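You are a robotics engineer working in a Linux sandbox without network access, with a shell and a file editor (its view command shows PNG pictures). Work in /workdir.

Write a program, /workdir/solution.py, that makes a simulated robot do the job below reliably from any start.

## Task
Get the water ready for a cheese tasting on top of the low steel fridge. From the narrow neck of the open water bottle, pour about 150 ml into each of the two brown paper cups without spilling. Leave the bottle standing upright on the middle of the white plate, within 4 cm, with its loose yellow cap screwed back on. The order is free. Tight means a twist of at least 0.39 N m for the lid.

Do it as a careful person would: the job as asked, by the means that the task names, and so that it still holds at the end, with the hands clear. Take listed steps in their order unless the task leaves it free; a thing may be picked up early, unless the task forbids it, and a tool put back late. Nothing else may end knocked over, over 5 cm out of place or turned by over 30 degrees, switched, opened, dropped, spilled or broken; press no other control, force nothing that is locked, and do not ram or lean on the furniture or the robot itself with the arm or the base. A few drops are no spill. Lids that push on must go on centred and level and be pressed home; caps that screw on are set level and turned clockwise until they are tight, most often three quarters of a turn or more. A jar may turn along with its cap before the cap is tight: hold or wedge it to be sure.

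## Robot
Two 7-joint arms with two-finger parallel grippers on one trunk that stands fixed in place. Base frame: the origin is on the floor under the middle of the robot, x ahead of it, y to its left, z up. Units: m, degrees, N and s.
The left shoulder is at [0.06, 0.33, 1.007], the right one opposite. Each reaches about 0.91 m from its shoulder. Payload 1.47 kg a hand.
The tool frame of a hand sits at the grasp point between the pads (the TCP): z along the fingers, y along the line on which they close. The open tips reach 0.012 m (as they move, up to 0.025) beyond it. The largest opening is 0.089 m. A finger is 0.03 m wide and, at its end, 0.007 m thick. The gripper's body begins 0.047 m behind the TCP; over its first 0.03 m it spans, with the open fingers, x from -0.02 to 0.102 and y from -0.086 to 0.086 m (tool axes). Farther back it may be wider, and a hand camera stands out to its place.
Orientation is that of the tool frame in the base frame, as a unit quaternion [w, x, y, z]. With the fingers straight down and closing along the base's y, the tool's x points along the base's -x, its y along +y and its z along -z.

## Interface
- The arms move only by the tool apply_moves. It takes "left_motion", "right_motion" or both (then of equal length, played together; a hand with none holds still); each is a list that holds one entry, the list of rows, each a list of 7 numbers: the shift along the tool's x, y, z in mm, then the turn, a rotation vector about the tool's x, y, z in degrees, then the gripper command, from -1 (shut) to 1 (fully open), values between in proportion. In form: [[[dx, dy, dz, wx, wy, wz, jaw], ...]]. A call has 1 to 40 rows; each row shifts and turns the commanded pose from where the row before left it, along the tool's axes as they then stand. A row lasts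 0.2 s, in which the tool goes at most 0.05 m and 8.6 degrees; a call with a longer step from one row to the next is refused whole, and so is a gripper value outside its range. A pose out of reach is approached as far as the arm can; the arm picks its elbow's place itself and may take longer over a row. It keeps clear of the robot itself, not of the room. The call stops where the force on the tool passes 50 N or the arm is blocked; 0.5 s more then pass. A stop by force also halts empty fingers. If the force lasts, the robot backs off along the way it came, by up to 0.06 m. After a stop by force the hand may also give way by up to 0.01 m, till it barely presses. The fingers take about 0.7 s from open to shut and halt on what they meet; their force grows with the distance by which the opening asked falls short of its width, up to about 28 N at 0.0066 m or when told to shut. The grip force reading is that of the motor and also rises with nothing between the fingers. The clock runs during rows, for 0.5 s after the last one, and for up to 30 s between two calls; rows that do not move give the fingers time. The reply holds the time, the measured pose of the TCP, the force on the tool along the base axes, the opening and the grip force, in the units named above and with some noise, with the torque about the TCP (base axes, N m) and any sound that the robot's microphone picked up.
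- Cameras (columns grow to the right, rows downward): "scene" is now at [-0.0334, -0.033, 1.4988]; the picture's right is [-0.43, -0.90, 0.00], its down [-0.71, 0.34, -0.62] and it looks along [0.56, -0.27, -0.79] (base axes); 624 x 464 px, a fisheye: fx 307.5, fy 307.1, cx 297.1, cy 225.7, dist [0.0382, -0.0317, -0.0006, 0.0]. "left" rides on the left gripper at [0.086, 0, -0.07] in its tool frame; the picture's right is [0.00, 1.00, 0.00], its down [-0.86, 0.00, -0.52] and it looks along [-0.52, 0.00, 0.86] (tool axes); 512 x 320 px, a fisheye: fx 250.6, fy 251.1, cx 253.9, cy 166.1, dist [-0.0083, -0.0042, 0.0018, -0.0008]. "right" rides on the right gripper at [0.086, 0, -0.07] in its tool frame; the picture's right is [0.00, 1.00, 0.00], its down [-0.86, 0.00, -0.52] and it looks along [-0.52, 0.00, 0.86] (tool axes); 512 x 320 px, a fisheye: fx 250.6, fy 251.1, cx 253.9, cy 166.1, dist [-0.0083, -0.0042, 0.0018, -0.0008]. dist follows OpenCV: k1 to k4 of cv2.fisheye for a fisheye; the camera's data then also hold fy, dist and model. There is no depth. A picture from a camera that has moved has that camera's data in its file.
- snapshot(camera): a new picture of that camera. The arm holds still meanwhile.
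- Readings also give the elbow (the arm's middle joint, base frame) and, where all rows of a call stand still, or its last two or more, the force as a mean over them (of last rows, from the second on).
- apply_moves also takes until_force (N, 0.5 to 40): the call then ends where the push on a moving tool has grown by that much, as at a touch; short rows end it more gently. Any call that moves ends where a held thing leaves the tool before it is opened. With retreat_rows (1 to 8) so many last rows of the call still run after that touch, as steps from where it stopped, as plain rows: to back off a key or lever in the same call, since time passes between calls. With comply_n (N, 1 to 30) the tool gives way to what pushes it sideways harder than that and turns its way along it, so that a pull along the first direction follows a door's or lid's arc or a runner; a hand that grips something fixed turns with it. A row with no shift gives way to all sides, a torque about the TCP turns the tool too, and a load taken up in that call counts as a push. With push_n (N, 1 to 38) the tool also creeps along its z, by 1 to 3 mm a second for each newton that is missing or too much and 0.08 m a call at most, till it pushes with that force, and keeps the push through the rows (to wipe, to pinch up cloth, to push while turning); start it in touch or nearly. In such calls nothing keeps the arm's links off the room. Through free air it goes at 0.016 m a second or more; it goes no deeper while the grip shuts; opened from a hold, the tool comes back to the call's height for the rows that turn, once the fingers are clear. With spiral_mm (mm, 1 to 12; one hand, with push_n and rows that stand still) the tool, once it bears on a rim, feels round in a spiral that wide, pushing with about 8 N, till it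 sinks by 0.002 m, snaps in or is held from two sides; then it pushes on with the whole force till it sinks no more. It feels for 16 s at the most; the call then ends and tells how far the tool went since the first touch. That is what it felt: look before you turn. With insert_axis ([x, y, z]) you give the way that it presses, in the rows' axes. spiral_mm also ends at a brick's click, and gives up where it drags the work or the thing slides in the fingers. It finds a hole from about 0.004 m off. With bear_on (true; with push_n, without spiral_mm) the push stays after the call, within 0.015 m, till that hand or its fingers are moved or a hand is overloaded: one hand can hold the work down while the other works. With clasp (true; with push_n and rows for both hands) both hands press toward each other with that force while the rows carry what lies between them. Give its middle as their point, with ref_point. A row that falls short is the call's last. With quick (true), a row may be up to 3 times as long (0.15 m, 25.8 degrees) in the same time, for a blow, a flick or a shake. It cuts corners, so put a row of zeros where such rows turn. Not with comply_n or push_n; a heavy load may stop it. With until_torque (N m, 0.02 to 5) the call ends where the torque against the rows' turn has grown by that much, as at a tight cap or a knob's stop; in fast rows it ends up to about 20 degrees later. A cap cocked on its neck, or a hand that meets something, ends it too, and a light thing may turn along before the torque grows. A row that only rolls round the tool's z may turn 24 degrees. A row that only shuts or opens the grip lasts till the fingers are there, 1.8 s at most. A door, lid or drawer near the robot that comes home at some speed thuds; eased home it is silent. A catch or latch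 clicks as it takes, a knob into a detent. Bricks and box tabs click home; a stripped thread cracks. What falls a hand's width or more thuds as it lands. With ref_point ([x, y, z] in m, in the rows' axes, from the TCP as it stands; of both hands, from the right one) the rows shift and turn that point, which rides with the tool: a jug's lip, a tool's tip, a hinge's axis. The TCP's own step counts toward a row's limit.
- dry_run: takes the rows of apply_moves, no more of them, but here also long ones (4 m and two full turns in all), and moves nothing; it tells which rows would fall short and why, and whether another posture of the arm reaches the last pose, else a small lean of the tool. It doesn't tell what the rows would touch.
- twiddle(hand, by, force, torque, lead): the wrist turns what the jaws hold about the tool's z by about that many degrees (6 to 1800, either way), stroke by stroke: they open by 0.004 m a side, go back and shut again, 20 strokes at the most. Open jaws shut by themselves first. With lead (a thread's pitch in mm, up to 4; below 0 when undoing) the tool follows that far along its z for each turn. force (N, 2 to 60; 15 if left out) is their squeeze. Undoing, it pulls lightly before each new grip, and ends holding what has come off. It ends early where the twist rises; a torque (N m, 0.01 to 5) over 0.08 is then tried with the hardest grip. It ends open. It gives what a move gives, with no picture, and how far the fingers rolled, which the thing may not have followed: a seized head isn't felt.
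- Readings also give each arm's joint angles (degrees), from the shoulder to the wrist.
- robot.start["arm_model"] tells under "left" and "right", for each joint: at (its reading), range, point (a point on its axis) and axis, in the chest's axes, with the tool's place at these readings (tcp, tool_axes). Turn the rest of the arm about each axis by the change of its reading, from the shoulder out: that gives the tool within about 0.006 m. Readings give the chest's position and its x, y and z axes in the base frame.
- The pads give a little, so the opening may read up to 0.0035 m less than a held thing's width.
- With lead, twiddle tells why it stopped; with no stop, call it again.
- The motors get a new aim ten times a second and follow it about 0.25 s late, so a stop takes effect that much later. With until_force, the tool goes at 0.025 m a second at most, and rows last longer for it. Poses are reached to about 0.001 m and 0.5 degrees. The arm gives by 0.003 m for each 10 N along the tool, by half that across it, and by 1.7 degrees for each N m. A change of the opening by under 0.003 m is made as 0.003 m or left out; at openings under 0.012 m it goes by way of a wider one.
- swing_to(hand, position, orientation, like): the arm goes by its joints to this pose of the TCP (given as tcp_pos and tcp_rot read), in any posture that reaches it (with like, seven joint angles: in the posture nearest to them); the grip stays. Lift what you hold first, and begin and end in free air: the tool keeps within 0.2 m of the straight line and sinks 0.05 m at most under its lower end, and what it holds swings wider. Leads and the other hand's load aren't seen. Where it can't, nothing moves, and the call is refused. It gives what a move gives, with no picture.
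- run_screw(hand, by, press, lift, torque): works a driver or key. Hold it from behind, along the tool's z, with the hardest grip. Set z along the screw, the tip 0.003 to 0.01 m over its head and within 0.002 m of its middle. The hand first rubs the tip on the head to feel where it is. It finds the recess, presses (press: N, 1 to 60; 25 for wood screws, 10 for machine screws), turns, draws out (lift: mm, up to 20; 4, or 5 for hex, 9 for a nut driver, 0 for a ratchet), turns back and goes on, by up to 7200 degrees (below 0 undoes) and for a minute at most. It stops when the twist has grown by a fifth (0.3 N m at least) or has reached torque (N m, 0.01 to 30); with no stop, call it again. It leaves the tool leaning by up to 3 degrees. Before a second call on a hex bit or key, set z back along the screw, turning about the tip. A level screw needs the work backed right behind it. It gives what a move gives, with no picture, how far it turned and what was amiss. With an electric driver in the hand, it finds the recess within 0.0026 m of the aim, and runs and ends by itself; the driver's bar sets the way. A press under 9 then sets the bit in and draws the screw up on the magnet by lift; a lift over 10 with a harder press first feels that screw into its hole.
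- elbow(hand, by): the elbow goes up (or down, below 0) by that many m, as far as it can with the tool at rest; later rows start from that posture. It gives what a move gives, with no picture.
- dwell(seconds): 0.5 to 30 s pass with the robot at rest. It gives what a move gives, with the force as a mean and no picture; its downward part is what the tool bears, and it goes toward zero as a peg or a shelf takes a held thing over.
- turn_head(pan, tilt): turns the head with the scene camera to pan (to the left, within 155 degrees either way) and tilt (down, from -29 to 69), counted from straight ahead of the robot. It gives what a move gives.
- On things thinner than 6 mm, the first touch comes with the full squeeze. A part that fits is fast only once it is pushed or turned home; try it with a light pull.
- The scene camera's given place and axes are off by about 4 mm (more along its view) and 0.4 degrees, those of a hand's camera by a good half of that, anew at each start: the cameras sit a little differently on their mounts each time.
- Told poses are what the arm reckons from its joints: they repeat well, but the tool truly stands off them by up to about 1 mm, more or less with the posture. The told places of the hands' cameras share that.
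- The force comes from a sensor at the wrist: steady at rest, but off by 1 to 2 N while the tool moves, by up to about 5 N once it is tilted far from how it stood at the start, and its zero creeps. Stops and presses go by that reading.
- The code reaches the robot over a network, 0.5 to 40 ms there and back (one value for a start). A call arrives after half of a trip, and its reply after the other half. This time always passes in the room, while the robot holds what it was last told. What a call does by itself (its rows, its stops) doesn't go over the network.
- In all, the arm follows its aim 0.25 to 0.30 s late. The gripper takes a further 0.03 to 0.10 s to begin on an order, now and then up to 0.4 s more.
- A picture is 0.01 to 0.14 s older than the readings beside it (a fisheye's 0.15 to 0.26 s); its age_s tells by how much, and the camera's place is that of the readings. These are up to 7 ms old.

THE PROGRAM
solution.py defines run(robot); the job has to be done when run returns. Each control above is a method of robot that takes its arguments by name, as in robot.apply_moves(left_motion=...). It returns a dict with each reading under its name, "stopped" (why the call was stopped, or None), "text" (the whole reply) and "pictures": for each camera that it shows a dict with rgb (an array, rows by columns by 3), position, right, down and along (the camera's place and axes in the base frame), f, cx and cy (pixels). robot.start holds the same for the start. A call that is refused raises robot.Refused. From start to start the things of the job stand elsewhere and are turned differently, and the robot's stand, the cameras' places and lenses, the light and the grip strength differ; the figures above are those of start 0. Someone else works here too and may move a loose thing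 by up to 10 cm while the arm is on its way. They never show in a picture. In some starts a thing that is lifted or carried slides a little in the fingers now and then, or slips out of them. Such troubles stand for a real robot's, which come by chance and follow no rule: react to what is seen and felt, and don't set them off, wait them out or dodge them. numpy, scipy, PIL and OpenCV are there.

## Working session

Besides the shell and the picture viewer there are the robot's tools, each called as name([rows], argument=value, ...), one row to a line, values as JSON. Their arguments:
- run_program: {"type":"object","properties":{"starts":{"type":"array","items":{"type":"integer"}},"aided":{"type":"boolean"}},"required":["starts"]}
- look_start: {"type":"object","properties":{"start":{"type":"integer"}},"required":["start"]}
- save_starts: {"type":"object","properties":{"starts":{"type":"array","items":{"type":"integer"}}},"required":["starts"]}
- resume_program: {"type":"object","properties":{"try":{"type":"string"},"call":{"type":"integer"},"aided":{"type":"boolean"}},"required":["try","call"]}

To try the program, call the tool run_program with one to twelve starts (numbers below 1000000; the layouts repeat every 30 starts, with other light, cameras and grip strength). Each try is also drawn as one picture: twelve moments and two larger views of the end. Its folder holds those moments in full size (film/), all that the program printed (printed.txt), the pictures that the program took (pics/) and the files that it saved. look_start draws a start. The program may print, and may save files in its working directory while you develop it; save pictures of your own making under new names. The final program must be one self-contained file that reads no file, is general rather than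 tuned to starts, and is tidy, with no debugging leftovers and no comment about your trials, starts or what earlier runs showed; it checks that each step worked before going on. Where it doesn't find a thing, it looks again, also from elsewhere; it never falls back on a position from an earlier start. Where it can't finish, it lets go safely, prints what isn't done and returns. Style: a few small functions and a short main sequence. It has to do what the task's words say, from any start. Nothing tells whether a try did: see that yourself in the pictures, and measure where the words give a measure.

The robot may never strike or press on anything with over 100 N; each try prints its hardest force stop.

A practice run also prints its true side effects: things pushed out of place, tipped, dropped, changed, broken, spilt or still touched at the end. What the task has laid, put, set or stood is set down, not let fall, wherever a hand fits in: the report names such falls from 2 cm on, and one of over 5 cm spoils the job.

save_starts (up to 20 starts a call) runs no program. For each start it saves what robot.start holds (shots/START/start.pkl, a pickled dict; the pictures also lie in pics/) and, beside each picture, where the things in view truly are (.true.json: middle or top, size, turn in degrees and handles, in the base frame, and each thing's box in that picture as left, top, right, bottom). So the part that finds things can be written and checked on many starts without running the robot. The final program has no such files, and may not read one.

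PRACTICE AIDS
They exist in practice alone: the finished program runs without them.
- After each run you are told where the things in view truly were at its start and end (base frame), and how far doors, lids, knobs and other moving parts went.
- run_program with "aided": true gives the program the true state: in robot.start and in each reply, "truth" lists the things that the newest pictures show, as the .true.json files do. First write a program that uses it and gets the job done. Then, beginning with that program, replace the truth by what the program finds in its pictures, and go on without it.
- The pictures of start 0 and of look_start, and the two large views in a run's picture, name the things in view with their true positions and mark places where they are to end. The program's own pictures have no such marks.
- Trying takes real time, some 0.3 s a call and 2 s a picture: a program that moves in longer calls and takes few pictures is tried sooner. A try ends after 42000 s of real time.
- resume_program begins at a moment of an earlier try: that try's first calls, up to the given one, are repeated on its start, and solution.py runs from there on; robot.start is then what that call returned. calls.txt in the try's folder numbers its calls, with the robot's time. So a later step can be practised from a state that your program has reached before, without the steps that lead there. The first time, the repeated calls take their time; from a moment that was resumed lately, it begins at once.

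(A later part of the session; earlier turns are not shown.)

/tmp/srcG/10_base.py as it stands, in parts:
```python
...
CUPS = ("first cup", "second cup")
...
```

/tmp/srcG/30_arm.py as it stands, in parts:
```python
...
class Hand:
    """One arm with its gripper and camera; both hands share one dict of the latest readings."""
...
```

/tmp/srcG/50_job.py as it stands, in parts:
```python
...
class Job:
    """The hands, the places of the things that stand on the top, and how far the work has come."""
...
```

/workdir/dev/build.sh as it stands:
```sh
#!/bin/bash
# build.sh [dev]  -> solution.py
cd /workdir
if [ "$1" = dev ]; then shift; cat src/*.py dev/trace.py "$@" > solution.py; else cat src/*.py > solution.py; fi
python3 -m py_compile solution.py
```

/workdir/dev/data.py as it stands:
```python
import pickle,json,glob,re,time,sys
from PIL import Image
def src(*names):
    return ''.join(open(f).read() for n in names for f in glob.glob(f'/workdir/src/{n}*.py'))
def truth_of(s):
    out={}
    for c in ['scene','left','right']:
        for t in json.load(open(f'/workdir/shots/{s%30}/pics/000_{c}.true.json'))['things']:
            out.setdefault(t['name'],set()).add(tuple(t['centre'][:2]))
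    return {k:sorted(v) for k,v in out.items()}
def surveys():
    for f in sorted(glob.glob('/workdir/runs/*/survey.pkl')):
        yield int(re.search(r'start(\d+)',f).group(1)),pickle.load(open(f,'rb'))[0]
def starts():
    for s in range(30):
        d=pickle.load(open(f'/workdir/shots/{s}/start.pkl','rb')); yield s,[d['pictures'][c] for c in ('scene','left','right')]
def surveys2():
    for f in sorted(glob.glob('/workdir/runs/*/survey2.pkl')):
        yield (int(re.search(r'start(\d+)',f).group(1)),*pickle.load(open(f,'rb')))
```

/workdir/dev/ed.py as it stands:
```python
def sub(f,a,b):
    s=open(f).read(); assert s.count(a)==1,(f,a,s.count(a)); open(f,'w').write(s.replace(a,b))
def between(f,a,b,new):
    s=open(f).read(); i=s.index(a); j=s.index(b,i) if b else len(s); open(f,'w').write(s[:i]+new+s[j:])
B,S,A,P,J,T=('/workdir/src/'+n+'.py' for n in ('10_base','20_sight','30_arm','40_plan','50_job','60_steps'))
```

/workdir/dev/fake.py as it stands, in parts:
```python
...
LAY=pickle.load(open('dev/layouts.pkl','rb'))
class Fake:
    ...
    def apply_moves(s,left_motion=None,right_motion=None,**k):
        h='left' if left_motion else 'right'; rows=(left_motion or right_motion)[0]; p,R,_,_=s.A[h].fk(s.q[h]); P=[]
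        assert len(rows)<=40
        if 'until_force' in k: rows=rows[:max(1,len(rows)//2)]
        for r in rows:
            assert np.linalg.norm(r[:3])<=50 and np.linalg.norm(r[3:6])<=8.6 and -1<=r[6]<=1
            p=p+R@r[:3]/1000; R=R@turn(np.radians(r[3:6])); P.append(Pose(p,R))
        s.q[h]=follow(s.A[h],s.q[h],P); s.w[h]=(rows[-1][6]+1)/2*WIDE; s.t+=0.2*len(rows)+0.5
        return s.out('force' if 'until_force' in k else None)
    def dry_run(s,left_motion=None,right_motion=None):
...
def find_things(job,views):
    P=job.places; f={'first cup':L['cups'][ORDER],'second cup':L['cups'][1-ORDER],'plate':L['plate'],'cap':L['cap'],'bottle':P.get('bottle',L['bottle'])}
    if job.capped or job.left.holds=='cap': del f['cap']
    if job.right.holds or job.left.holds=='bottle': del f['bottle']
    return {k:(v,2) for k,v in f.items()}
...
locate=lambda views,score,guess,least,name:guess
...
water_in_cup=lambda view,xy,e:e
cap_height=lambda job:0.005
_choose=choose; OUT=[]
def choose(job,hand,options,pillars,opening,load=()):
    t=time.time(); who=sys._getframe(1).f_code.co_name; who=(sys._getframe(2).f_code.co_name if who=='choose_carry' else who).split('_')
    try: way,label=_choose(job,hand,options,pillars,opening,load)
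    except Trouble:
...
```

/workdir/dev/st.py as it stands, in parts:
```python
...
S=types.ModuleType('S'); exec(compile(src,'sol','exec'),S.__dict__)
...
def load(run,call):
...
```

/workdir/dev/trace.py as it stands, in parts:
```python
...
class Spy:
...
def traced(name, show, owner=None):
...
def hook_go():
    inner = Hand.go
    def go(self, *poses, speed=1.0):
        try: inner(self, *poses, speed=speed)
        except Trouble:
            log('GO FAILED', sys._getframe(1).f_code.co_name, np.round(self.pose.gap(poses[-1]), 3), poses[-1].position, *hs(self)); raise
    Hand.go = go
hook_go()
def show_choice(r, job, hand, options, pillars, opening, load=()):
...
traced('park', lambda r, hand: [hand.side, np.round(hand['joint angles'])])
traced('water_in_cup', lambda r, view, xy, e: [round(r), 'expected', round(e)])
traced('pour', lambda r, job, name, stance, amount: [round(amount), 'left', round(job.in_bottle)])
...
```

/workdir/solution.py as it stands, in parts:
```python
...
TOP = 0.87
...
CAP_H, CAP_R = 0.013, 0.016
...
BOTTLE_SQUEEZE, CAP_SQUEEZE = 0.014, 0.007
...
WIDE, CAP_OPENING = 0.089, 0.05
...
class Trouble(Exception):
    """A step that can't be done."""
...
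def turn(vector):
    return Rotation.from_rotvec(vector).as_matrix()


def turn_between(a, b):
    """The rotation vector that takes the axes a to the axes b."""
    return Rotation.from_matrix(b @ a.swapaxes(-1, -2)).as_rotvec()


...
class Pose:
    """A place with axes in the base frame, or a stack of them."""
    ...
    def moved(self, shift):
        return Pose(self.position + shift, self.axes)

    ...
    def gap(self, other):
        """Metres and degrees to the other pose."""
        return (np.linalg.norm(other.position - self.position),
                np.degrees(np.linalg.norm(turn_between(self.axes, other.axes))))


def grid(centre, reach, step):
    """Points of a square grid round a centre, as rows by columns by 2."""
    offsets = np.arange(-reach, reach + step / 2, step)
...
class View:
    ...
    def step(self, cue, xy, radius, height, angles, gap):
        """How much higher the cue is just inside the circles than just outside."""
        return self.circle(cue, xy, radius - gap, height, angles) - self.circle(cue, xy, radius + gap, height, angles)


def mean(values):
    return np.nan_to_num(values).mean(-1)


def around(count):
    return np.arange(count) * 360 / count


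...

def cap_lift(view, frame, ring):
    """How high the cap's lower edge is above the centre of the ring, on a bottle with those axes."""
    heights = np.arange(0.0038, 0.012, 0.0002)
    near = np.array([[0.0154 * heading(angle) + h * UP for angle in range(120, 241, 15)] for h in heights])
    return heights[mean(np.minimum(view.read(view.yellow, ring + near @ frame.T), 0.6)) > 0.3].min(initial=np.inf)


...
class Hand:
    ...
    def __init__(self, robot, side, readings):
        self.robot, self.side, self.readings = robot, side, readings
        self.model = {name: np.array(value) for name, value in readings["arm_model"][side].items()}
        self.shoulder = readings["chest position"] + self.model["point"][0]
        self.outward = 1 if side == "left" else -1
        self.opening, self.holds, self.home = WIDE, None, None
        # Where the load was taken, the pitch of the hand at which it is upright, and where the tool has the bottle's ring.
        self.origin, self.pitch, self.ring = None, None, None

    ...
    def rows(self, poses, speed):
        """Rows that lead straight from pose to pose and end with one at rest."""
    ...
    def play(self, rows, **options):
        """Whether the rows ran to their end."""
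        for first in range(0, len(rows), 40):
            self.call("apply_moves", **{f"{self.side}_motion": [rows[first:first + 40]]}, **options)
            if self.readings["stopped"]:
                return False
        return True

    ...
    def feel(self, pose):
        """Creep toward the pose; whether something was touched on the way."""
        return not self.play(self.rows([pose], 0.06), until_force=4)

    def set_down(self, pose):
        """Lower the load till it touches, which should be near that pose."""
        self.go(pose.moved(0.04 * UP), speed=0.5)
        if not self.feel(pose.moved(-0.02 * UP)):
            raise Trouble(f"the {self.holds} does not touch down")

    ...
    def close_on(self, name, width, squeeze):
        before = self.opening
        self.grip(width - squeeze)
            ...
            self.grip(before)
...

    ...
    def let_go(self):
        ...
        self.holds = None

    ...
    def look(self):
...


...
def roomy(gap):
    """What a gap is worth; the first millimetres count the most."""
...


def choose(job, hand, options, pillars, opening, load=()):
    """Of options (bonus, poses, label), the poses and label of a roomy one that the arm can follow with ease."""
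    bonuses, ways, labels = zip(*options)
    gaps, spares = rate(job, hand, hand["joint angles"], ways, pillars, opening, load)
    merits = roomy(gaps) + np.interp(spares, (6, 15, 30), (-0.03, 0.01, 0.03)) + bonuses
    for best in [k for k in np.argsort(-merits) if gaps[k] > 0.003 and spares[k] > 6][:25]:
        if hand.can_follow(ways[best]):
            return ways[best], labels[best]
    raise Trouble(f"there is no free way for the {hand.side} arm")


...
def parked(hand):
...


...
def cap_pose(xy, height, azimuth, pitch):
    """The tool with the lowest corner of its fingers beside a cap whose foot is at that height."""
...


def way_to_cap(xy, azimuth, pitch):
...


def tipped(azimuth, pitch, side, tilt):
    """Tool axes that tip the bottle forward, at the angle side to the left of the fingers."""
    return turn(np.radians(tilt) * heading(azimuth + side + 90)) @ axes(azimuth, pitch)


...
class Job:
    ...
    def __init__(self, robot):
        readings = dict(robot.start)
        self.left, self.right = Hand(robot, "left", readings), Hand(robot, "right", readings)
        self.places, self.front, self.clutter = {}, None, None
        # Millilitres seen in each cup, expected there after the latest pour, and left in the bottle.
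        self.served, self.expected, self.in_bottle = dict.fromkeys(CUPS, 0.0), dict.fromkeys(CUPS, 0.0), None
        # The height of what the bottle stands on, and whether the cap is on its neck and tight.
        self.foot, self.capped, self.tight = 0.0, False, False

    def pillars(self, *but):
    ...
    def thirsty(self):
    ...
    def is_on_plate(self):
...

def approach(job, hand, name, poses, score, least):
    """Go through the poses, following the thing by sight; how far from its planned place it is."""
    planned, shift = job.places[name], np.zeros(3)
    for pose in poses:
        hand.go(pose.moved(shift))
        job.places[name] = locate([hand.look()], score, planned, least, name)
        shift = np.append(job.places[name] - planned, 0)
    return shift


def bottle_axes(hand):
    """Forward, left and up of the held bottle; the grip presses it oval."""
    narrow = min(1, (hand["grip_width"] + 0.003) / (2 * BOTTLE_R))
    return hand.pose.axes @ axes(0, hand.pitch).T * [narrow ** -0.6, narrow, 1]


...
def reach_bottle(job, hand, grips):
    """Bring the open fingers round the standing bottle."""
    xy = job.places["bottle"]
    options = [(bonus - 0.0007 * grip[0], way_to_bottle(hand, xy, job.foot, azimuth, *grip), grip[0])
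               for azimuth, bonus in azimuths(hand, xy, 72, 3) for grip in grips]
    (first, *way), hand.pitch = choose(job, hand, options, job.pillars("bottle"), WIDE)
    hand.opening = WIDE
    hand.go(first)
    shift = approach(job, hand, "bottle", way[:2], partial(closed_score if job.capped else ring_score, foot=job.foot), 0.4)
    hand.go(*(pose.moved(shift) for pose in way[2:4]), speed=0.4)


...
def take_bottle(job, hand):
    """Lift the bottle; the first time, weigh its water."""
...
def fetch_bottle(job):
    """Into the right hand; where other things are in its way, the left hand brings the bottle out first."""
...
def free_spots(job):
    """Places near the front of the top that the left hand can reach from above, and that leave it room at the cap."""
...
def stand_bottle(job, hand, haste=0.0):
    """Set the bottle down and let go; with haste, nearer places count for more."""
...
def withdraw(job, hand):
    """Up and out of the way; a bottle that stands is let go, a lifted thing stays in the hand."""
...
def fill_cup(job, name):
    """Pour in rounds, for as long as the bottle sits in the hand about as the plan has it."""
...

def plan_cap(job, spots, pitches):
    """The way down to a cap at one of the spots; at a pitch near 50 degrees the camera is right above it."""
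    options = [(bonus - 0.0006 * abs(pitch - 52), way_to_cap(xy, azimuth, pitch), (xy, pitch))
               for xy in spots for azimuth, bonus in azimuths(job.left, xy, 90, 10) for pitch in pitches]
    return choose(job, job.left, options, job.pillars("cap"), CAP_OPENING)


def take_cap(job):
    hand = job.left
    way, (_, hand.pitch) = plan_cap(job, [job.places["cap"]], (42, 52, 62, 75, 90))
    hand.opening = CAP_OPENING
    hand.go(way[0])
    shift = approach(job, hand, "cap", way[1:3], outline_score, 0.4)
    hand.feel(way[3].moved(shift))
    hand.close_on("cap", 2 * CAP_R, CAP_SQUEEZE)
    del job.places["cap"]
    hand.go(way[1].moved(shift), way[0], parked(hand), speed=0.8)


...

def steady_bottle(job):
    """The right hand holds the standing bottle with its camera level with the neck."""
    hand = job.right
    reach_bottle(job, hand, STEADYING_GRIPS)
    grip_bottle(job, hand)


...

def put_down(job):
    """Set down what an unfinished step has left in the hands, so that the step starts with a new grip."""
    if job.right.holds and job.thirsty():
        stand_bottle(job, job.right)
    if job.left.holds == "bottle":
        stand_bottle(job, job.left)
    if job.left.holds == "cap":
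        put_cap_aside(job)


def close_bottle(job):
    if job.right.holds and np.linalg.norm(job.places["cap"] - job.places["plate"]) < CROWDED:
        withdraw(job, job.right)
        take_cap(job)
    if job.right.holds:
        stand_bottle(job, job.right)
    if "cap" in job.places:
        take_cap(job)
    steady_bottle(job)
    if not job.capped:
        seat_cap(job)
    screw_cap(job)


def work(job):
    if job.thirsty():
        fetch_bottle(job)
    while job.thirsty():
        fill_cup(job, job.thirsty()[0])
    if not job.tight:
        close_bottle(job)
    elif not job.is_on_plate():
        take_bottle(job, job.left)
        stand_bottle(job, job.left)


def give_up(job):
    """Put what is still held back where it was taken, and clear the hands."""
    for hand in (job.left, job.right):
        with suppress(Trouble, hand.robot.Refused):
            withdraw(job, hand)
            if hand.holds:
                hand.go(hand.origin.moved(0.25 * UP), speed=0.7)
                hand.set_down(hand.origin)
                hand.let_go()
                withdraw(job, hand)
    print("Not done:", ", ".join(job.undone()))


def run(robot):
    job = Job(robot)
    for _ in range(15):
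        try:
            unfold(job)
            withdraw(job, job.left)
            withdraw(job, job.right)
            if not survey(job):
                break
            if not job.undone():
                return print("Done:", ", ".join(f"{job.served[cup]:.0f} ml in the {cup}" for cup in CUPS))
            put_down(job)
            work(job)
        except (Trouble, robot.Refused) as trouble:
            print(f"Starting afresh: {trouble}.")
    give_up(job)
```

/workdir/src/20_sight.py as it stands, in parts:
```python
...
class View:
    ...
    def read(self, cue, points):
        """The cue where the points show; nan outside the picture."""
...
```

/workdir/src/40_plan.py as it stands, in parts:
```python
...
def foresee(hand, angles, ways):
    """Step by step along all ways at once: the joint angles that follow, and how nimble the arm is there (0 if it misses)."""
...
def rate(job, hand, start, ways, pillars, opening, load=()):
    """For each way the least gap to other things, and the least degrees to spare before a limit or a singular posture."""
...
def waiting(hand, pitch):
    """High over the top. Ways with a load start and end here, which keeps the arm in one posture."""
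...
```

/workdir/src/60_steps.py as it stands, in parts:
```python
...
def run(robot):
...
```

```bash
cd /workdir; cat > /tmp/w/e3.py <<'EOF'
import sys; sys.path.insert(0,'/workdir/dev')
from ed import *
sub(S,'''def cap_lift(view, frame, ring):''','''def is_hollow(view, xy):
    """Whether the cap lies open side up: then its rim is lighter than its inside."""
    return mean(view.step(view.light, xy, 0.0122, CAP_H, around(24), 0.0016)) < -0.25


def cap_lift(view, frame, ring):''')
sub(A,'''        self.opening, self.holds, self.home = WIDE, None, None
''','''        self.opening, self.holds, self.home, self.barred = WIDE, None, None, []
''')
sub(A,'''    def go(self, *poses, speed=1.0):
        done = self.play(self.rows(poses, speed))
        metres, degrees = self.pose.gap(poses[-1])
        if not done or metres > 0.008 or degrees > 4:
            raise Trouble(f"the {self.side} arm did not get to its place")
''','''    def go(self, *poses, speed=1.0, **options):
        if not self.play(self.rows(poses, speed), **options) or not self.pose.is_near(poses[-1], 0.008, 4):
            self.barred.append(poses[-1])
            raise Trouble(f"the {self.side} arm did not get to its place")
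''')
sub(B,'''                np.degrees(np.linalg.norm(turn_between(self.axes, other.axes))))
''','''                np.degrees(np.linalg.norm(turn_between(self.axes, other.axes))))

    def is_near(self, other, metres, degrees):
        return np.linalg.norm(other.position - self.position) < metres and self.gap(other)[1] < degrees
''')
sub(P,'''    merits = roomy(gaps) + np.interp(spares, (6, 15, 30), (-0.03, 0.01, 0.03)) + bonuses
''','''    failed = np.array([any(pose.is_near(other, 0.03, 15) for other in hand.barred for pose in way) for way in ways])
    merits = roomy(gaps) + np.interp(spares, (6, 15, 30), (-0.03, 0.01, 0.03)) - 0.1 * failed + bonuses
''')
sub(P,'''def tipped(azimuth''','''def meeting_pose(hand, apart):
    """In mid-air, on the hand's own side of a cap that stands on its edge; the two hands' grips cross at right angles."""
    grip = cap_pose((0, 0), apart - TOP - CAP_H / 2, 45, hand.pitch)
    sideways = turn([-hand.outward * np.pi / 2, 0, 0])
    return Pose([0.55, 0, 1.32] + sideways @ grip.position, sideways @ grip.axes)


def tipped(azimuth''')
sub(J,'''        # The height of what the bottle stands on, and whether the cap is on its neck and tight.
        self.foot, self.capped, self.tight = 0.0, False, False
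''','''        # The height of what the bottle stands on, and how it is with the cap.
        self.foot, self.upside_down, self.capped, self.tight = 0.0, False, False, False
''')
between(J,'def approach(','def bottle_axes','''def approach(job, hand, name, poses, score, least):
    """Go to the first pose and gently on to the second, looking at the thing from each; how far it is off the plan."""
    planned, shift = job.places[name], np.zeros(3)
    for pose, options in zip(poses, ({}, {"speed": 0.4, "until_force": 10})):
        hand.go(pose.moved(shift), **options)
        job.places[name] = locate([hand.look()], score, planned, least, name)
        shift = np.append(job.places[name] - planned, 0)
    return shift


''')
sub(T,"hand.go(*(pose.moved(shift) for pose in way[2:4]), speed=0.4)","hand.go(*(pose.moved(shift) for pose in way[2:4]), speed=0.4, until_force=10)")
between(T,'def plan_cap(','def steady_bottle','''def plan_cap(job, hand, spots, pitches):
    """The way down to a cap at one of the spots; at a pitch near 50 degrees the camera is right above it."""
    options = [(bonus - 0.0006 * abs(pitch - 52), way_to_cap(xy, azimuth, pitch), (xy, pitch))
               for xy in spots for azimuth, bonus in azimuths(hand, xy, 90, 10) for pitch in pitches]
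    return choose(job, hand, options, job.pillars("cap"), CAP_OPENING)


def take_cap(job):
    hand = job.left
    way, (_, hand.pitch) = plan_cap(job, hand, [job.places["cap"]], (42, 52, 62, 75, 90))
    hand.opening = CAP_OPENING
    hand.go(way[0])
    shift = approach(job, hand, "cap", way[1:3], outline_score, 0.4)
    job.upside_down = is_hollow(hand.look(), job.places["cap"])
    hand.feel(way[3].moved(shift))
    hand.close_on("cap", 2 * CAP_R, CAP_SQUEEZE)
    del job.places["cap"]
    hand.go(way[1].moved(shift), way[0], parked(hand), speed=0.8)


def put_cap_aside(job, hand):
    way, (xy, _) = plan_cap(job, hand, free_spots(job)[::2], [hand.pitch])
    hand.go(*way[:2])
    hand.set_down(way[3])
    job.places["cap"] = xy
    withdraw(job, hand)


def turn_cap_over(job):
    """The left hand has the cap from its open side; the right one takes it from the other side and lays it down."""
    left, right = job.left, job.right
    right.opening, right.pitch = CAP_OPENING, 52
    left.go(meeting_pose(left, 0))
    right.go(meeting_pose(right, 0.06))
    right.go(meeting_pose(right, 0), speed=0.4, until_force=10)
    right.close_on("cap", 2 * CAP_R, CAP_SQUEEZE)
    left.let_go()
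    left.go(meeting_pose(left, 0.06), parked(left))
    right.go(parked(right))
    put_cap_aside(job, right)


''')
between(T,'def put_down(job):','def close_bottle','')
sub(T,'''        take_cap(job)
    steady_bottle(job)
''','''        take_cap(job)
    if job.upside_down:
        return turn_cap_over(job)
    steady_bottle(job)
''')
between(T,'def work(job):','def give_up','''def work(job):
    """The next stretch of the job. What an unfinished step has left in a hand is first set down, for a new grip."""
    for hand in (job.left, job.right):
        if hand.holds == "cap":
            return put_cap_aside(job, hand)
        if hand.holds and (hand is job.left or job.thirsty()):
            return stand_bottle(job, hand)
    if job.thirsty():
        fetch_bottle(job)
    while job.thirsty():
        fill_cup(job, min(job.thirsty(), key=lambda cup: np.linalg.norm(job.places[cup] - job.right.shoulder[:2])))
    if not job.tight:
        close_bottle(job)
    elif not job.is_on_plate():
        take_bottle(job, job.left)
        stand_bottle(job, job.left)


''')
sub(T,"            put_down(job)\n","")
sub(T,"for _ in range(15):","for _ in range(20):")
sub('/workdir/dev/trace.py','''    def go(self, *poses, speed=1.0):
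        try: inner(self, *poses, speed=speed)''','''    def go(self, *poses, **k):
        try: inner(self, *poses, **k)''')
sub('/workdir/dev/trace.py',"traced('water_in_cup'","traced('is_hollow', lambda r, view, xy: [r, round(float(mean(view.step(view.light, xy, 0.0122, CAP_H, around(24), 0.0016))), 2)])\ntraced('water_in_cup'")
sub('/workdir/dev/fake.py',"cap_height=lambda job:0.005","cap_height=lambda job:0.005\nFLIP=int(os.environ.get('FLIP',0)); NH=[0]\ndef is_hollow(v,xy): NH[0]+=1; return FLIP and NH[0]%2\n_sw=sits_well\nsits_well=lambda job,hand,view:job.tight or _sw(job,hand,view)")
sub('/workdir/dev/fake.py',"if 'until_force' in k: rows=rows[:max(1,len(rows)//2)]","touch=k.get('until_force')==4\n        if touch: rows=rows[:max(1,len(rows)//2)]")
sub('/workdir/dev/fake.py',"'force' if 'until_force' in k else None","'force' if touch else None")
sub('/workdir/dev/fake.py',"'cap':L['cap'],","'cap':P.get('cap',L['cap']),")
sub('/workdir/dev/fake.py',"job.capped or job.left.holds=='cap'","job.capped or 'cap' in (job.left.holds,job.right.holds)")
sub('/workdir/dev/fake.py',"job.right.holds or job.left.holds=='bottle'","'bottle' in (job.right.holds,job.left.holds)")
EOF
python3 /tmp/w/e3.py; dev/build.sh dev; cp dev/final_020.py solution.py
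(for k in 0 1; do OMP_NUM_THREADS=1 FLIP=1 ML=400 timeout 560 python3 dev/fake.py 0 $(seq $k 2 29) > /tmp/w/f$k.txt 2>&1 & done; wait); cat /tmp/w/f[01].txt | sort -n | sed -E 's/(reach|stand|seat)[^:]*:[-0-9]+\/[-0-9]+ //g; s/Done.*second cup/OK/' | cut -c1-220
```

```text
0 pour[ 45 -85   0]:26/30 pour[ 49 -85   0]:57/30 cap42:31/35 cap52:62/30 cap52:41/46 rsw126:83:z320 OK 251s 11.0
1 pour[-13 -85   0]:87/13 pour[ 51 -85   0]:35/14 rsw105:82:z319 cap62:9/55! cap52:39/39 cap52:33/38 OK 251s 11.7
2 LLpour[ 67 -85   0]:103/35 pour[ 55 -85   0]:22/27 cap52:17/45 cap52:30/47 cap52:30/50 rsw124:84:z319 LLOK 312s 11.8
3 LLlsw152:82:z320 pour[ 84 -85   0]:92/34 ^pour[  4 -55   0]:15/16 rsw109:82:z319 cap52:32/43 cap52:30/36 cap62:21/37 OK 285s 11.0
4 LLpour[ 91 -85   0]:92/32 pour[29 55  0]:23/26 cap52:33/48 Starting afresh: the right arm did not get to its place. Starting afresh: the right arm did not get to its place. Starting afresh: the right arm did not get to
5 pour[ 72 -85   0]:100/30 pour[ 60 -70   0]:33/30 cap52:21/50 ^Starting afresh: the right arm did not get to its place. Starting afresh: the right arm did not get to its place. Starting afresh: the right arm did not get
6 LLlsw155:82:z320 pour[ 80 -85   0]:96/30 pour[ 87 -70   0]:31/30 cap52:35/53 rsw127:84:z320 OK 219s 11.3
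7 pour[ 48 -85   0]:52/32 pour[ 67 -85   0]:57/31 rsw89:82:z319 cap52:32/32 OK 195s 11.6
8 LLpour[ 71 -85   0]:96/29 pour[ 46 -85   0]:26/30 cap52:44/32 cap52:29/31 cap62:33/49 rsw129:84:z320 OK 276s 12.5
9 pour[ 76 -85   0]:91/32 pour[ 62 -70   0]:32/32 cap52:60/44 cap52:55/54 rsw67:175:z320 cap52:45/34 OK 255s 11.8
10 pour[ 17 -85   0]:33/18 pour[ 17 -85   0]:23/14 rsw133:82:z320 cap52:28/39 cap52:43/31 cap52:31/27 OK 250s 11.1
11 LLpour[ 75 -85   0]:69/31 pour[ 63 -85   0]:29/26 cap52:29/54 cap52:52/40 cap52:57/40 rsw123:84:z319 OK 282s 10.1
12 LLpour[  9 -85   0]:30/14 pour[ 27 -85   0]:26/13 ^rsw114:61:z320 cap52:51/41 cap52:33/31 cap62:44/45 OK 280s 11.3
13 pour[-33  85   0]:21/30 pour[ 49 -85   0]:42/24 rsw92:82:z319 cap52:36/53 cap52:36/33 cap52:18/35 OK 251s 11.8
14 pour[-21 -85   0]:58/24 pour[41 70  0]:14/26 ^rsw103:82:z319 cap52:40/43 cap52:41/33 cap52:31/33 rsw120:84:z319 OK 254s 12.2
15 pour[57 85  0]:31/29 pour[ 57 -85   0]:31/38 ^rsw99:82:z320 cap52:31/36 cap52:41/38 cap52:20/31 OK 254s 13.3
16 ^pour[ 82 -85   0]:50/33 pour[ 68 -70   0]:26/33 ^cap52:28/46 cap52:54/34 cap52:38/33 rsw135:84:z319 OK 253s 12.5
17 LLlsw121:82:z319 pour[ 74 -85   0]:56/14 pour[ 45 -85   0]:26/14 rsw89:82:z319 cap52:78/33 cap52:37/54 cap52:32/35 OK 283s 12.5
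18 LLlsw158:81:z320 pour[ 74 -85   0]:96/31 pour[ 58 -70   0]:27/33 cap52:18/51 cap52:59/53 rsw68:164:z320 cap52:47/38 OK 285s 12.1
19 pour[26 85  0]:71/21 pour[ 47 -70   0]:26/25 ^rsw103:82:z320 cap52:29/33 cap52:45/32 cap52:29/31 OK 259s 13.2
20 pour[ 15 -70   0]:54/21 pour[ 38 -70   0]:52/16 cap52:31/31 ^cap52:47/31 cap52:43/30 rsw134:84:z319 OK 250s 12.1
21 pour[ 50 -85   0]:31/26 pour[ 45 -85   0]:31/26 cap52:34/47 cap52:91/32 cap52:68/42 rsw129:84:z319 OK 252s 13.3
22 LLpour[ 92 -85   0]:92/32 pour[ 36 -85   0]:27/13 cap52:38/41 cap52:30/44 cap52:30/37 rsw131:84:z320 OK 279s 12.4
23 pour[ 85 -85   0]:95/32 pour[ 67 -85   0]:28/32 rsw85:82:z320 cap42:29/46 cap52:77/48 cap52:64/37 OK 253s 12.4
24 pour[ 19 -85   0]:29/21 pour[ 45 -85   0]:58/21 rsw101:82:z320 cap52:36/44 cap52:43/36 cap52:30/37 OK 255s 12.0
25 pour[ 83 -85   0]:89/30 pour[76 40  0]:26/28 cap42:18/29 cap52:39/31 rsw60:189:z320 cap52:76/34 OK 253s 12.4
26 pour[ 85 -85   0]:93/21 pour[11 40  0]:25/24 ^rsw105:82:z319 cap52:76/39 cap52:69/32 cap52:47/31 OK 250s 11.0
27 pour[ 54 -85   0]:89/36 ^pour[-19  85  40]:14/19 rsw96:82:z319 cap52:30/31 Starting afresh: the right arm did not get to its place. Starting afresh: the right arm did not get to its place. Starting afresh: the right a
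28 pour[ 62 -85   0]:66/32 pour[ 34 -85   0]:50/20 rsw110:42:z317 cap52:42/42 cap52:49/32 cap52:31/31 rsw128:84:z319 OK 247s 12.1
29 pour[ 17 -85   0]:39/16 pour[ 35 -85   0]:48/17 cap52:78/39 OK 199s 13.3
```

```bash
cd /workdir; cat > /tmp/w/m4.py <<'EOF'
import sys,os; os.environ['FLIP']='1'; os.environ['ML']='400'; sys.path.insert(0,'/workdir/dev')
exec(open('/workdir/dev/fake.py').read().split("if __name__")[0])
ORDER=0
_t=turn_cap_over
def turn_cap_over(job):
    print('right q',np.round(job.right['joint angles']),'left',np.round(job.left['joint angles']))
    try: _t(job)
    except Trouble: print(sys.exc_info()[2].tb_next.tb_lineno,np.round(job.right['joint angles']),job.right.pose.position,job.right.pose.gap(job.right.barred[-1]),job.right.barred[-1].position)
    raise SystemExit
for n in (4,5,27,0):
    L=LAY[n]; F=Fake(n); OUT=[]; TT=[0]; NH[0]=0
    try: run(F)
    except SystemExit: pass
EOF
OMP_NUM_THREADS=1 python3 /tmp/w/m4.py; cat dev/tik.py | head -30
```

```text
right q [ 14. -52. -11. 107.   3.  81. -16.] left [-16. -13.   4.  79.  20.  81. -29.]
937 [ 148.  -27.  -75.   35.  113.  -95. -175.] [ 0.502 -0.306  1.368] (np.float64(0.044779949256002524), np.float64(15.712335673631115)) [ 0.53 -0.34  1.36]
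right q [ 13. -52. -11. 107.   3.  81. -16.] left [-27. -13.  13.  79.  23.  82. -31.]
937 [ 152.  -21.  -98.   35.  132.  -95. -175.] [ 0.487 -0.294  1.346] (np.float64(0.06451640845026292), np.float64(11.68933217007807)) [ 0.53 -0.34  1.36]
right q [ 14. -52. -11. 107.   3.  81. -16.] left [-38. -14.  21.  78.  27.  83. -32.]
937 [ 106.  -16.  -65.   47.  139.  -90. -175.] [ 0.437 -0.349  1.385] (np.float64(0.09689181014307723), np.float64(19.38543249407492)) [ 0.53 -0.34  1.36]
right q [ -6. -49.  -7. 106.  17.  83. -28.] left [-19. -21.   5.  93.  28.  68. -35.]
import sys; sys.path.insert(0,'dev')
from data import *
from lib0 import Arm,quat2mat
exec(src('10'))
np.set_printoptions(precision=0,suppress=True,linewidth=200)
def P(r,h): return Pose(r[h+'_tcp_pos'],quat2mat(r[h+'_tcp_rot']))
def follow(A,q,poses,W=np.ones(7),k0=0,lam=1e-4,wo=0.25):
    p,R,_,_=A.fk(q); cur=Pose(p,R); mid=A.lim.mean(1); half=(A.lim[:,1]-A.lim[:,0])/2
    for g in poses:
        m,d=cur.gap(g); n=int(max(m/0.01,d/2))+1
        for k in range(1,n+1):
            t=cur.toward(g,k/n)
            for it in range(3):
                pp,RR,Pt,Ax=A.fk(q); e=np.r_[t.position-pp,wo*turn_between(RR,t.axes)]
                J=np.vstack([np.cross(Ax,pp-Pt).T,wo*Ax.T])*W
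                Ji=J.T@np.linalg.inv(J@J.T+lam*np.eye(6))
                q=q+W*(Ji@e+(np.eye(7)-Ji@J)@(-k0*(q-mid)/half))
                q=np.clip(q,A.lim[:,0],A.lim[:,1])
        cur=g
    return q
if __name__=='__main__':
  for s in (4,0,7,23):
    V=pickle.load(open(f'runs/013_start{s}/views.pkl','rb')); A=Arm(pickle.load(open(f'shots/{s}/start.pkl','rb')),'right')
    for i in (3,4,6,7):
        a,b=V[i][2],V[i+1][2]
        print(s,i,np.array(a['right_joint angles']),'->',np.array(b['right_joint angles']),[np.degrees(follow(A,np.radians(a['right_joint angles']),[P(b,'right')],k0=k))-b['right_joint angles'] for k in (0,0.003)])
```

```bash
cd /workdir; cat > /tmp/w/m5.py <<'EOF'
import sys; sys.path.insert(0,'/workdir/dev')
from st import *
np.set_printoptions(linewidth=250,precision=3,suppress=True)
job,V=load('021_start137',176); job.clutter=S.cKDTree(np.array([[2,2,2.]]))
def meeting(hand,point,az,pitch,apart):
    grip=S.cap_pose((0,0),apart-S.TOP-S.CAP_H/2,az,pitch); tilt=S.turn([-np.pi/2*hand.outward,0,0])
    return S.Pose(point+tilt@grip.position,tilt@grip.axes)
res=[]
pts=[np.array([x,y,z]) for x in (0.45,0.55,0.65) for y in (-0.1,0,0.1) for z in (1.24,1.3)]
azs=list(range(-90,136,15))
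starts=[[-6,-49,-7,106,17,83,-28],[30,-55,-14,107,-9,82,-6],[-38,-52,1,106,40,88,-48]]
def sp(hand,pitch):
    out=[];g_=[];q6=[]
    for q in starts:
        ways=[[*([S.waiting(hand,pitch)] if hand.side=='left' else []),meeting(hand,p,a,pitch,0.06),meeting(hand,p,a,pitch,0),meeting(hand,p,a,pitch,0.06),S.waiting(hand,pitch)] for p in pts for a in azs]
        g,s=S.rate(job,hand,q,ways,[(x,y,0.06,0.228) for x in np.arange(0.45,0.8,0.05) for y in np.arange(-0.5,0.5,0.08)],0.05); out.append(s.reshape(len(pts),-1)); g_.append(g.reshape(len(pts),-1))
        q6.append(np.min([a[:,5] for a,_ in S.foresee(hand,q,ways)],0).reshape(len(pts),-1))
    return np.array([np.min(out,0),1000*np.min(g_,0),np.min(q6,0)])
L=np.min([sp(job.left,p) for p in (42,62,90)],0)
for rp in (52,62):
    R=sp(job.right,rp)
    for i,p in enumerate(pts):
        for j,a in enumerate(azs):
            for b in (90-a,-90-a):
                if b in azs: k=azs.index(b); res.append((min(*L[:,i,j],*R[:,i,k]),*L[:,i,j],*R[:,i,k],rp,tuple(p),a,b))
res.sort(reverse=True)
for r in res[:14]: print(np.round(r[:7]),r[7],np.array(r[8]),r[9:])
print()
for r in [r for r in res if r[9]==r[10]][:8]: print(np.round(r[:7]),r[7],np.array(r[8]),r[9:])
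EOF
python3 /tmp/w/m5.py
```

```text
[19. 19. 29. 62. 39. 75. 24.] 62 [ 0.45 -0.1   1.24] (105, -15)
[16. 20. 73. 61. 43. 77. 16.] 62 [ 0.45 -0.1   1.3 ] (90, 0)
[14. 24. 26. 61. 47. 59. 14.] 62 [ 0.55 -0.1   1.24] (90, 0)
[14. 18. 73. 52. 47. 45. 14.] 62 [ 0.65 -0.1   1.3 ] (60, 30)
[11. 11. 73. 63. 42. 63. 17.] 62 [0.45 0.   1.3 ] (105, -15)
[11. 29. 73. 39. 40. 11. 14.] 62 [ 0.65 -0.1   1.3 ] (45, 45)
[10. 19. 29. 62. 35. 58. 10.] 52 [ 0.45 -0.1   1.24] (105, -15)
[ 8. 27. 29. 62. 27. 61.  8.] 62 [0.45 0.   1.24] (105, -15)
[ 8. 25. 73. 57. 49. 78.  8.] 62 [ 0.55 -0.1   1.3 ] (75, 15)
[ 6. 11. 26. 59. 35. 71.  6.] 62 [ 0.45 -0.1   1.24] (90, 0)
[ 6. 26. 29. 63. 23. 20.  6.] 62 [0.45 0.1  1.24] (105, -15)
[ 6. 11. 73. 63. 32. 21.  6.] 52 [0.45 0.   1.3 ] (105, -15)
[ 2. 42. 73. 34. 34.  7.  2.] 62 [ 0.55 -0.1   1.3 ] (45, 45)
[ 2. 15. 73. 60. 41. 43.  2.] 62 [0.65 0.   1.3 ] (60, 30)

[11. 29. 73. 39. 40. 11. 14.] 62 [ 0.65 -0.1   1.3 ] (45, 45)
[ 2. 42. 73. 34. 34.  7.  2.] 62 [ 0.55 -0.1   1.3 ] (45, 45)
[-8. 49.  1. 31. 27. 54. -8.] 62 [ 0.45 -0.1   1.3 ] (45, 45)
[-9. 49. -6. 23. 20. 17. -9.] 62 [ 0.45 -0.1   1.24] (45, 45)
[-17.  42.  73.  34.  22. -13. -17.] 52 [ 0.55 -0.1   1.3 ] (45, 45)
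[-23.  39.  73.  39.  33. -23. -12.] 62 [0.55 0.   1.3 ] (45, 45)
[-25.  47.  21.  39.  31.   6. -25.] 62 [0.45 0.   1.3 ] (45, 45)
[-27.  49.  -6.  23.  11.  15. -27.] 52 [ 0.45 -0.1   1.24] (45, 45)
```

```bash
cd /workdir; cat > /tmp/w/m6.py <<'EOF'
import sys; sys.path.insert(0,'/workdir/dev')
from st import *
np.set_printoptions(linewidth=250,precision=3,suppress=True)
job,V=load('021_start137',176); job.clutter=S.cKDTree(np.array([[2,2,2.]]))
def meeting(hand,point,f,pitch,apart):
    az,beta,gamma=f
    grip=S.cap_pose((0,0),apart-S.TOP-S.CAP_H/2,az,pitch); tilt=S.Rotation.from_euler('xy',[gamma-90*hand.outward,beta],degrees=True).as_matrix()
    return S.Pose(point+tilt@grip.position,tilt@grip.axes)
res=[]
pts=[np.array([x,y,z]) for x in (0.5,0.6) for y in (-0.08,0,0.08) for z in (1.24,1.3)]
azs=[(az,b,g) for az in (45,-45) for b in (0,20,40,60) for g in (-45,-30,-15,0,15,30,45)]
starts=[[-6,-49,-7,106,17,83,-28],[30,-55,-14,107,-9,82,-6],[-38,-52,1,106,40,88,-48]]
def sp(hand,pitch):
    out=[];g_=[];q6=[]
    for q in starts:
        ways=[[*([S.waiting(hand,pitch)] if hand.side=='left' else []),meeting(hand,p,a,pitch,0.06),meeting(hand,p,a,pitch,0),meeting(hand,p,a,pitch,0.06),S.waiting(hand,pitch)] for p in pts for a in azs]
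        g,s=S.rate(job,hand,q,ways,[(x,y,0.06,0.228) for x in np.arange(0.45,0.8,0.05) for y in np.arange(-0.5,0.5,0.08)],0.05); out.append(s.reshape(len(pts),-1)); g_.append(g.reshape(len(pts),-1))
        q6.append(np.min([a[:,5] for a,_ in S.foresee(hand,q,ways)],0).reshape(len(pts),-1))
    return np.array([np.min(out,0),1000*np.min(g_,0),np.min(q6,0)])
L=np.min([sp(job.left,p) for p in (42,62,90)],0)
for rp in (52,62):
    R=sp(job.right,rp)
    for i,p in enumerate(pts):
        for j,a in enumerate(azs): res.append((min(*L[:,i,j],*R[:,i,j]),*L[:,i,j],*R[:,i,j],rp,tuple(p),a))
res.sort(reverse=True)
for r in res[:20]: print(np.round(r[:7]),r[7],np.array(r[8]),r[9:])
EOF
python3 /tmp/w/m6.py
```

```text
[33. 39. 73. 34. 33. 48. 55.] 52 [0.5  0.   1.24] ((-45, 60, 30),)
[32. 32. 58. 42. 45. 79. 33.] 62 [ 0.6  -0.08  1.3 ] ((45, 20, -15),)
[31. 31. 52. 37. 34. 75. 64.] 52 [ 0.5  -0.08  1.3 ] ((45, 60, -30),)
[31. 32. 31. 32. 45. 77. 46.] 52 [ 0.5  -0.08  1.3 ] ((45, 40, -30),)
[31. 32. 31. 32. 35. 78. 64.] 62 [ 0.5  -0.08  1.3 ] ((45, 40, -30),)
[31. 35. 31. 41. 47. 75. 40.] 52 [0.5 0.  1.3] ((45, 40, -30),)
[31. 35. 31. 41. 41. 76. 58.] 62 [0.5 0.  1.3] ((45, 40, -30),)
[31. 31. 31. 52. 48. 73. 35.] 52 [0.5  0.08 1.3 ] ((45, 40, -30),)
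[31. 31. 31. 52. 45. 75. 53.] 62 [0.5  0.08 1.3 ] ((45, 40, -30),)
[31. 31. 57. 57. 48. 76. 33.] 62 [0.5 0.  1.3] ((45, 40, -15),)
[30. 30. 57. 48. 46. 78. 40.] 62 [ 0.5  -0.08  1.3 ] ((45, 40, -15),)
[29. 30. 58. 54. 46. 77. 29.] 62 [0.6 0.  1.3] ((45, 20, -15),)
[28. 40. 73. 28. 39. 50. 66.] 52 [ 0.5  -0.08  1.24] ((-45, 60, 30),)
[28. 28. 52. 46. 41. 74. 57.] 52 [0.5 0.  1.3] ((45, 60, -30),)
[28. 28. 52. 46. 30. 75. 74.] 62 [0.5 0.  1.3] ((45, 60, -30),)
[28. 28. 31. 51. 29. 75. 55.] 52 [0.6 0.  1.3] ((45, 40, -30),)
[27. 27. 27. 39. 34. 73. 68.] 52 [0.5  0.08 1.3 ] ((45, 60, -45),)
[27. 27. 57. 62. 49. 74. 30.] 62 [0.5  0.08 1.3 ] ((45, 40, -15),)
[27. 27. 73. 29. 41. 57. 34.] 62 [0.5  0.08 1.3 ] ((-45, 40, 30),)
[27. 27. 73. 29. 37. 33. 36.] 52 [0.5  0.08 1.3 ] ((-45, 40, 30),)
```

```bash
cd /workdir; cat > /tmp/w/e4.py <<'EOF'
import sys; sys.path.insert(0,'/workdir/dev')
from ed import *
between(P,'def meeting_pose','def tipped(','''def meeting_pose(hand, apart):
    """In mid-air, on the hand's own side of a cap that stands aslant on its edge; the two grips cross at right angles."""
    grip = cap_pose((0, 0), apart - TOP - CAP_H / 2, 45, hand.pitch)
    aslant = Rotation.from_euler("xy", [-30 - 90 * hand.outward, 40], degrees=True).as_matrix()
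    return Pose([0.5, 0, 1.32] + aslant @ grip.position, aslant @ grip.axes)


''')
EOF
python3 /tmp/w/e4.py; OMP_NUM_THREADS=1 python3 /tmp/w/m4.py
cat > dev/x4.py <<'EOF'
# exercise the handover: no pouring; the first look at the cap is told that it is upside down
_Job = Job.__init__
def _init(self, robot):
    _Job(self, robot); self.served = dict.fromkeys(CUPS, 150.0)
Job.__init__ = _init
_hollow = is_hollow; CALLS = []
def is_hollow(view, xy):
    CALLS.append(_hollow(view, xy)); return CALLS[-1] or len(CALLS) == 1
_plan_cap = plan_cap
def plan_cap(job, hand, spots, pitches):
    k = int(round(abs(job.left.robot.start['right_tcp_pos'][1]) * 1e4)) % 3
    if len(pitches) > 1 and len(CALLS) in (1, 2): pitches = [(52, 90), (75, 52), (90, 75)][k][len(CALLS) - 1:][:1]
    return _plan_cap(job, hand, spots, pitches)
_let_go = Hand.let_go
def let_go(self):
    if self.holds == 'cap' and self.pose.position[2] > 1.25: self.look(); self.robot.snapshot(camera='right'); self.robot.snapshot(camera='scene')
    _let_go(self)
Hand.let_go = let_go
EOF
dev/build.sh dev dev/x4.py
```

```text
right q [ 14. -52. -11. 107.   3.  81. -16.] left [-16. -13.   4.  79.  20.  81. -29.]
right q [ 13. -52. -11. 107.   3.  81. -16.] left [-27. -13.  13.  79.  23.  82. -31.]
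right q [ 14. -52. -11. 107.   3.  81. -16.] left [-38. -14.  21.  78.  27.  83. -32.]
right q [ -6. -49.  -7. 106.  17.  83. -28.] left [-19. -21.   5.  93.  28.  68. -35.]
```

run_program(starts=[17,9,26])

```text
start 17: the program crashed; ended at 1035 s after 646 calls; force stops 0; side effects: none; picture: runs/022_start17/film.png
truly, at the start (base frame, m): water bottle middle [0.546, -0.045, 0.976], turned -88.0 degrees; paper cup middle [0.751, -0.078, 0.926], turned -96.0 degrees; paper cup middle [0.438, -0.077, 0.926], turned -33.0 degrees; tasting plate middle [0.59, 0.37, 0.88], turned 6.0 degrees
truly, at the end (base frame, m): water bottle middle [0.554, -0.035, 0.976], turned -93.0 degrees; paper cup middle [0.751, -0.078, 0.926], turned -96.0 degrees; paper cup middle [0.438, -0.077, 0.926], turned -33.0 degrees; tasting plate middle [0.59, 0.37, 0.88], turned 6.0 degrees
truly, parts that move: sandwich press lid turns from 0 (shut) to 100 (open) degrees: -0 at the start, -0 to -0 on the way, -0 at the end; dial turns from 0 (shut) to 355 (open) degrees: 0 at the start, 0 to 0 on the way, 0 at the end; sandwich press switch turns from -7 (shut) to 7 (open) degrees: -7 at the start, -7 to -7 on the way, -7 at the end; left stock fridge door turns from 0 (shut) to 105 (open) degrees: 0 at the start, 0 to 0 on the way, 0 at the end
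Starting afresh: the left arm did not get to its place.
Starting afresh: the left arm did not get to its place.
Starting afresh: the left arm did not get to its place.
Starting afresh: the left arm did not get to its place.
Starting afresh: the left arm did not get to its place.
Starting afresh: the left arm did not get to its place.
Starting afresh: the left arm did not get to its place.
Starting afresh: the left arm did not get to its place.
Starting afresh: the left arm did not get to its place.
Starting afresh: the left arm did not get to its place.
Starting afresh: the left arm did not get to its place.
Starting afresh: the left arm did not get to its place.
Starting afresh: the left arm did not get to its place.
Starting afresh: the left arm did not get to its place.
Starting afresh: the left arm did not get to its place.
Starting afresh: the left arm did not get to its place.
Starting afresh: the left arm did not get to its place.
Not done: cap screwed on, bottle on the plate
Traceback (most recent call last):
  File "solution.py", line 1165, in run
    log('end real', round(time.time() - SPY.t0)); pickle.dump(VIEWS, open('views.pkl', 'wb')); pickle.dump(STATE, open('state.pkl', 'wb'))
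                                                                                               ~~~~~~~~~~~^^^^^^^^^^^^^^^^^^^^^^^^^^^^^^^^
_pickle.PicklingError: Can't pickle <class '<run_path>.Pose'>: import of module '<run_path>' failed

start 9: the program crashed; ended at 452 s after 279 calls; force stops 0; side effects: none; picture: runs/022_start9/film.png
truly, at the start (base frame, m): water bottle middle [0.493, 0.186, 0.976], turned -104.0 degrees; paper cup middle [0.691, -0.08, 0.926], turned -72.0 degrees; paper cup middle [0.511, -0.326, 0.926], turned -137.0 degrees; tasting plate middle [0.551, 0.369, 0.88], turned 100.0 degrees
truly, at the end (base frame, m): water bottle middle [0.549, 0.363, 0.983], turned -88.0 degrees; paper cup middle [0.691, -0.08, 0.926], turned -72.0 degrees; paper cup middle [0.511, -0.326, 0.926], turned -137.0 degrees; tasting plate middle [0.551, 0.369, 0.88], turned 100.0 degrees; lid middle [0.549, 0.363, 1.086], turned 86.0 degrees
truly, parts that move: dial turns from 0 (shut) to 355 (open) degrees: 0 at the start, 0 to 0 on the way, 0 at the end; sandwich press lid turns from 0 (shut) to 100 (open) degrees: -0 at the start, -0 to -0 on the way, -0 at the end; sandwich press switch turns from -7 (shut) to 7 (open) degrees: -7 at the start, -7 to -7 on the way, -7 at the end; left stock fridge door turns from 0 (shut) to 105 (open) degrees: 0 at the start, 0 to 0 on the way, 0 at the end; right stock fridge door turns from 0 (shut) to 105 (open) degrees: 0 at the start, 0 to 0 on the way, 0 at the end
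Starting afresh: the left arm did not get to its place.
Done: 150 ml in the first cup, 150 ml in the second cup
Traceback (most recent call last):
  File "solution.py", line 1165, in run
    log('end real', round(time.time() - SPY.t0)); pickle.dump(VIEWS, open('views.pkl', 'wb')); pickle.dump(STATE, open('state.pkl', 'wb'))
                                                                                               ~~~~~~~~~~~^^^^^^^^^^^^^^^^^^^^^^^^^^^^^^^^
_pickle.PicklingError: Can't pickle <class '<run_path>.Pose'>: import of module '<run_path>' failed

start 26: the program ran to its end; ended at 562 s after 466 calls; force stops 0; side effects: none; picture: runs/022_start26/film.png
truly, at the start (base frame, m): water bottle middle [0.425, 0.034, 0.976], turned 172.0 degrees; paper cup middle [0.585, -0.372, 0.926], turned 59.0 degrees; paper cup middle [0.431, -0.303, 0.926], turned 23.0 degrees; tasting plate middle [0.538, 0.229, 0.88], turned 87.0 degrees
truly, at the end (base frame, m): water bottle middle [0.425, 0.034, 0.976], turned 172.0 degrees; paper cup middle [0.585, -0.372, 0.926], turned 59.0 degrees; paper cup middle [0.431, -0.303, 0.926], turned 23.0 degrees; tasting plate middle [0.538, 0.229, 0.88], turned 87.0 degrees
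truly, parts that move: sandwich press lid turns from 0 (shut) to 100 (open) degrees: -0 at the start, -0 to -0 on the way, -0 at the end; dial turns from 0 (shut) to 355 (open) degrees: 0 at the start, 0 to 0 on the way, 0 at the end; sandwich press switch turns from -7 (shut) to 7 (open) degrees: -7 at the start, -7 to -7 on the way, -7 at the end; right stock fridge door turns from 0 (shut) to 105 (open) degrees: 0 at the start, 0 to 0 on the way, 0 at the end
Starting afresh: the cap is not where it was.
Starting afresh: the cap is not where it was.
Starting afresh: the cap is not where it was.
Starting afresh: the cap is not where it was.
Starting afresh: the cap is not where it was.
Starting afresh: the cap is not where it was.
Starting afresh: the cap is not where it was.
Starting afresh: the cap is not where it was.
Starting afresh: the cap is not where it was.
Starting afresh: the cap is not where it was.
Starting afresh: the cap is not where it was.
Starting afresh: the cap is not where it was.
Starting afresh: the cap is not where it was.
Starting afresh: the cap is not where it was.
Starting afresh: the cap is not where it was.
Starting afresh: the cap is not where it was.
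Starting afresh: the cap is not where it was.
Starting afresh: the cap is not where it was.
Starting afresh: the cap is not where it was.
Not done: cap screwed on, bottle on the plate
```

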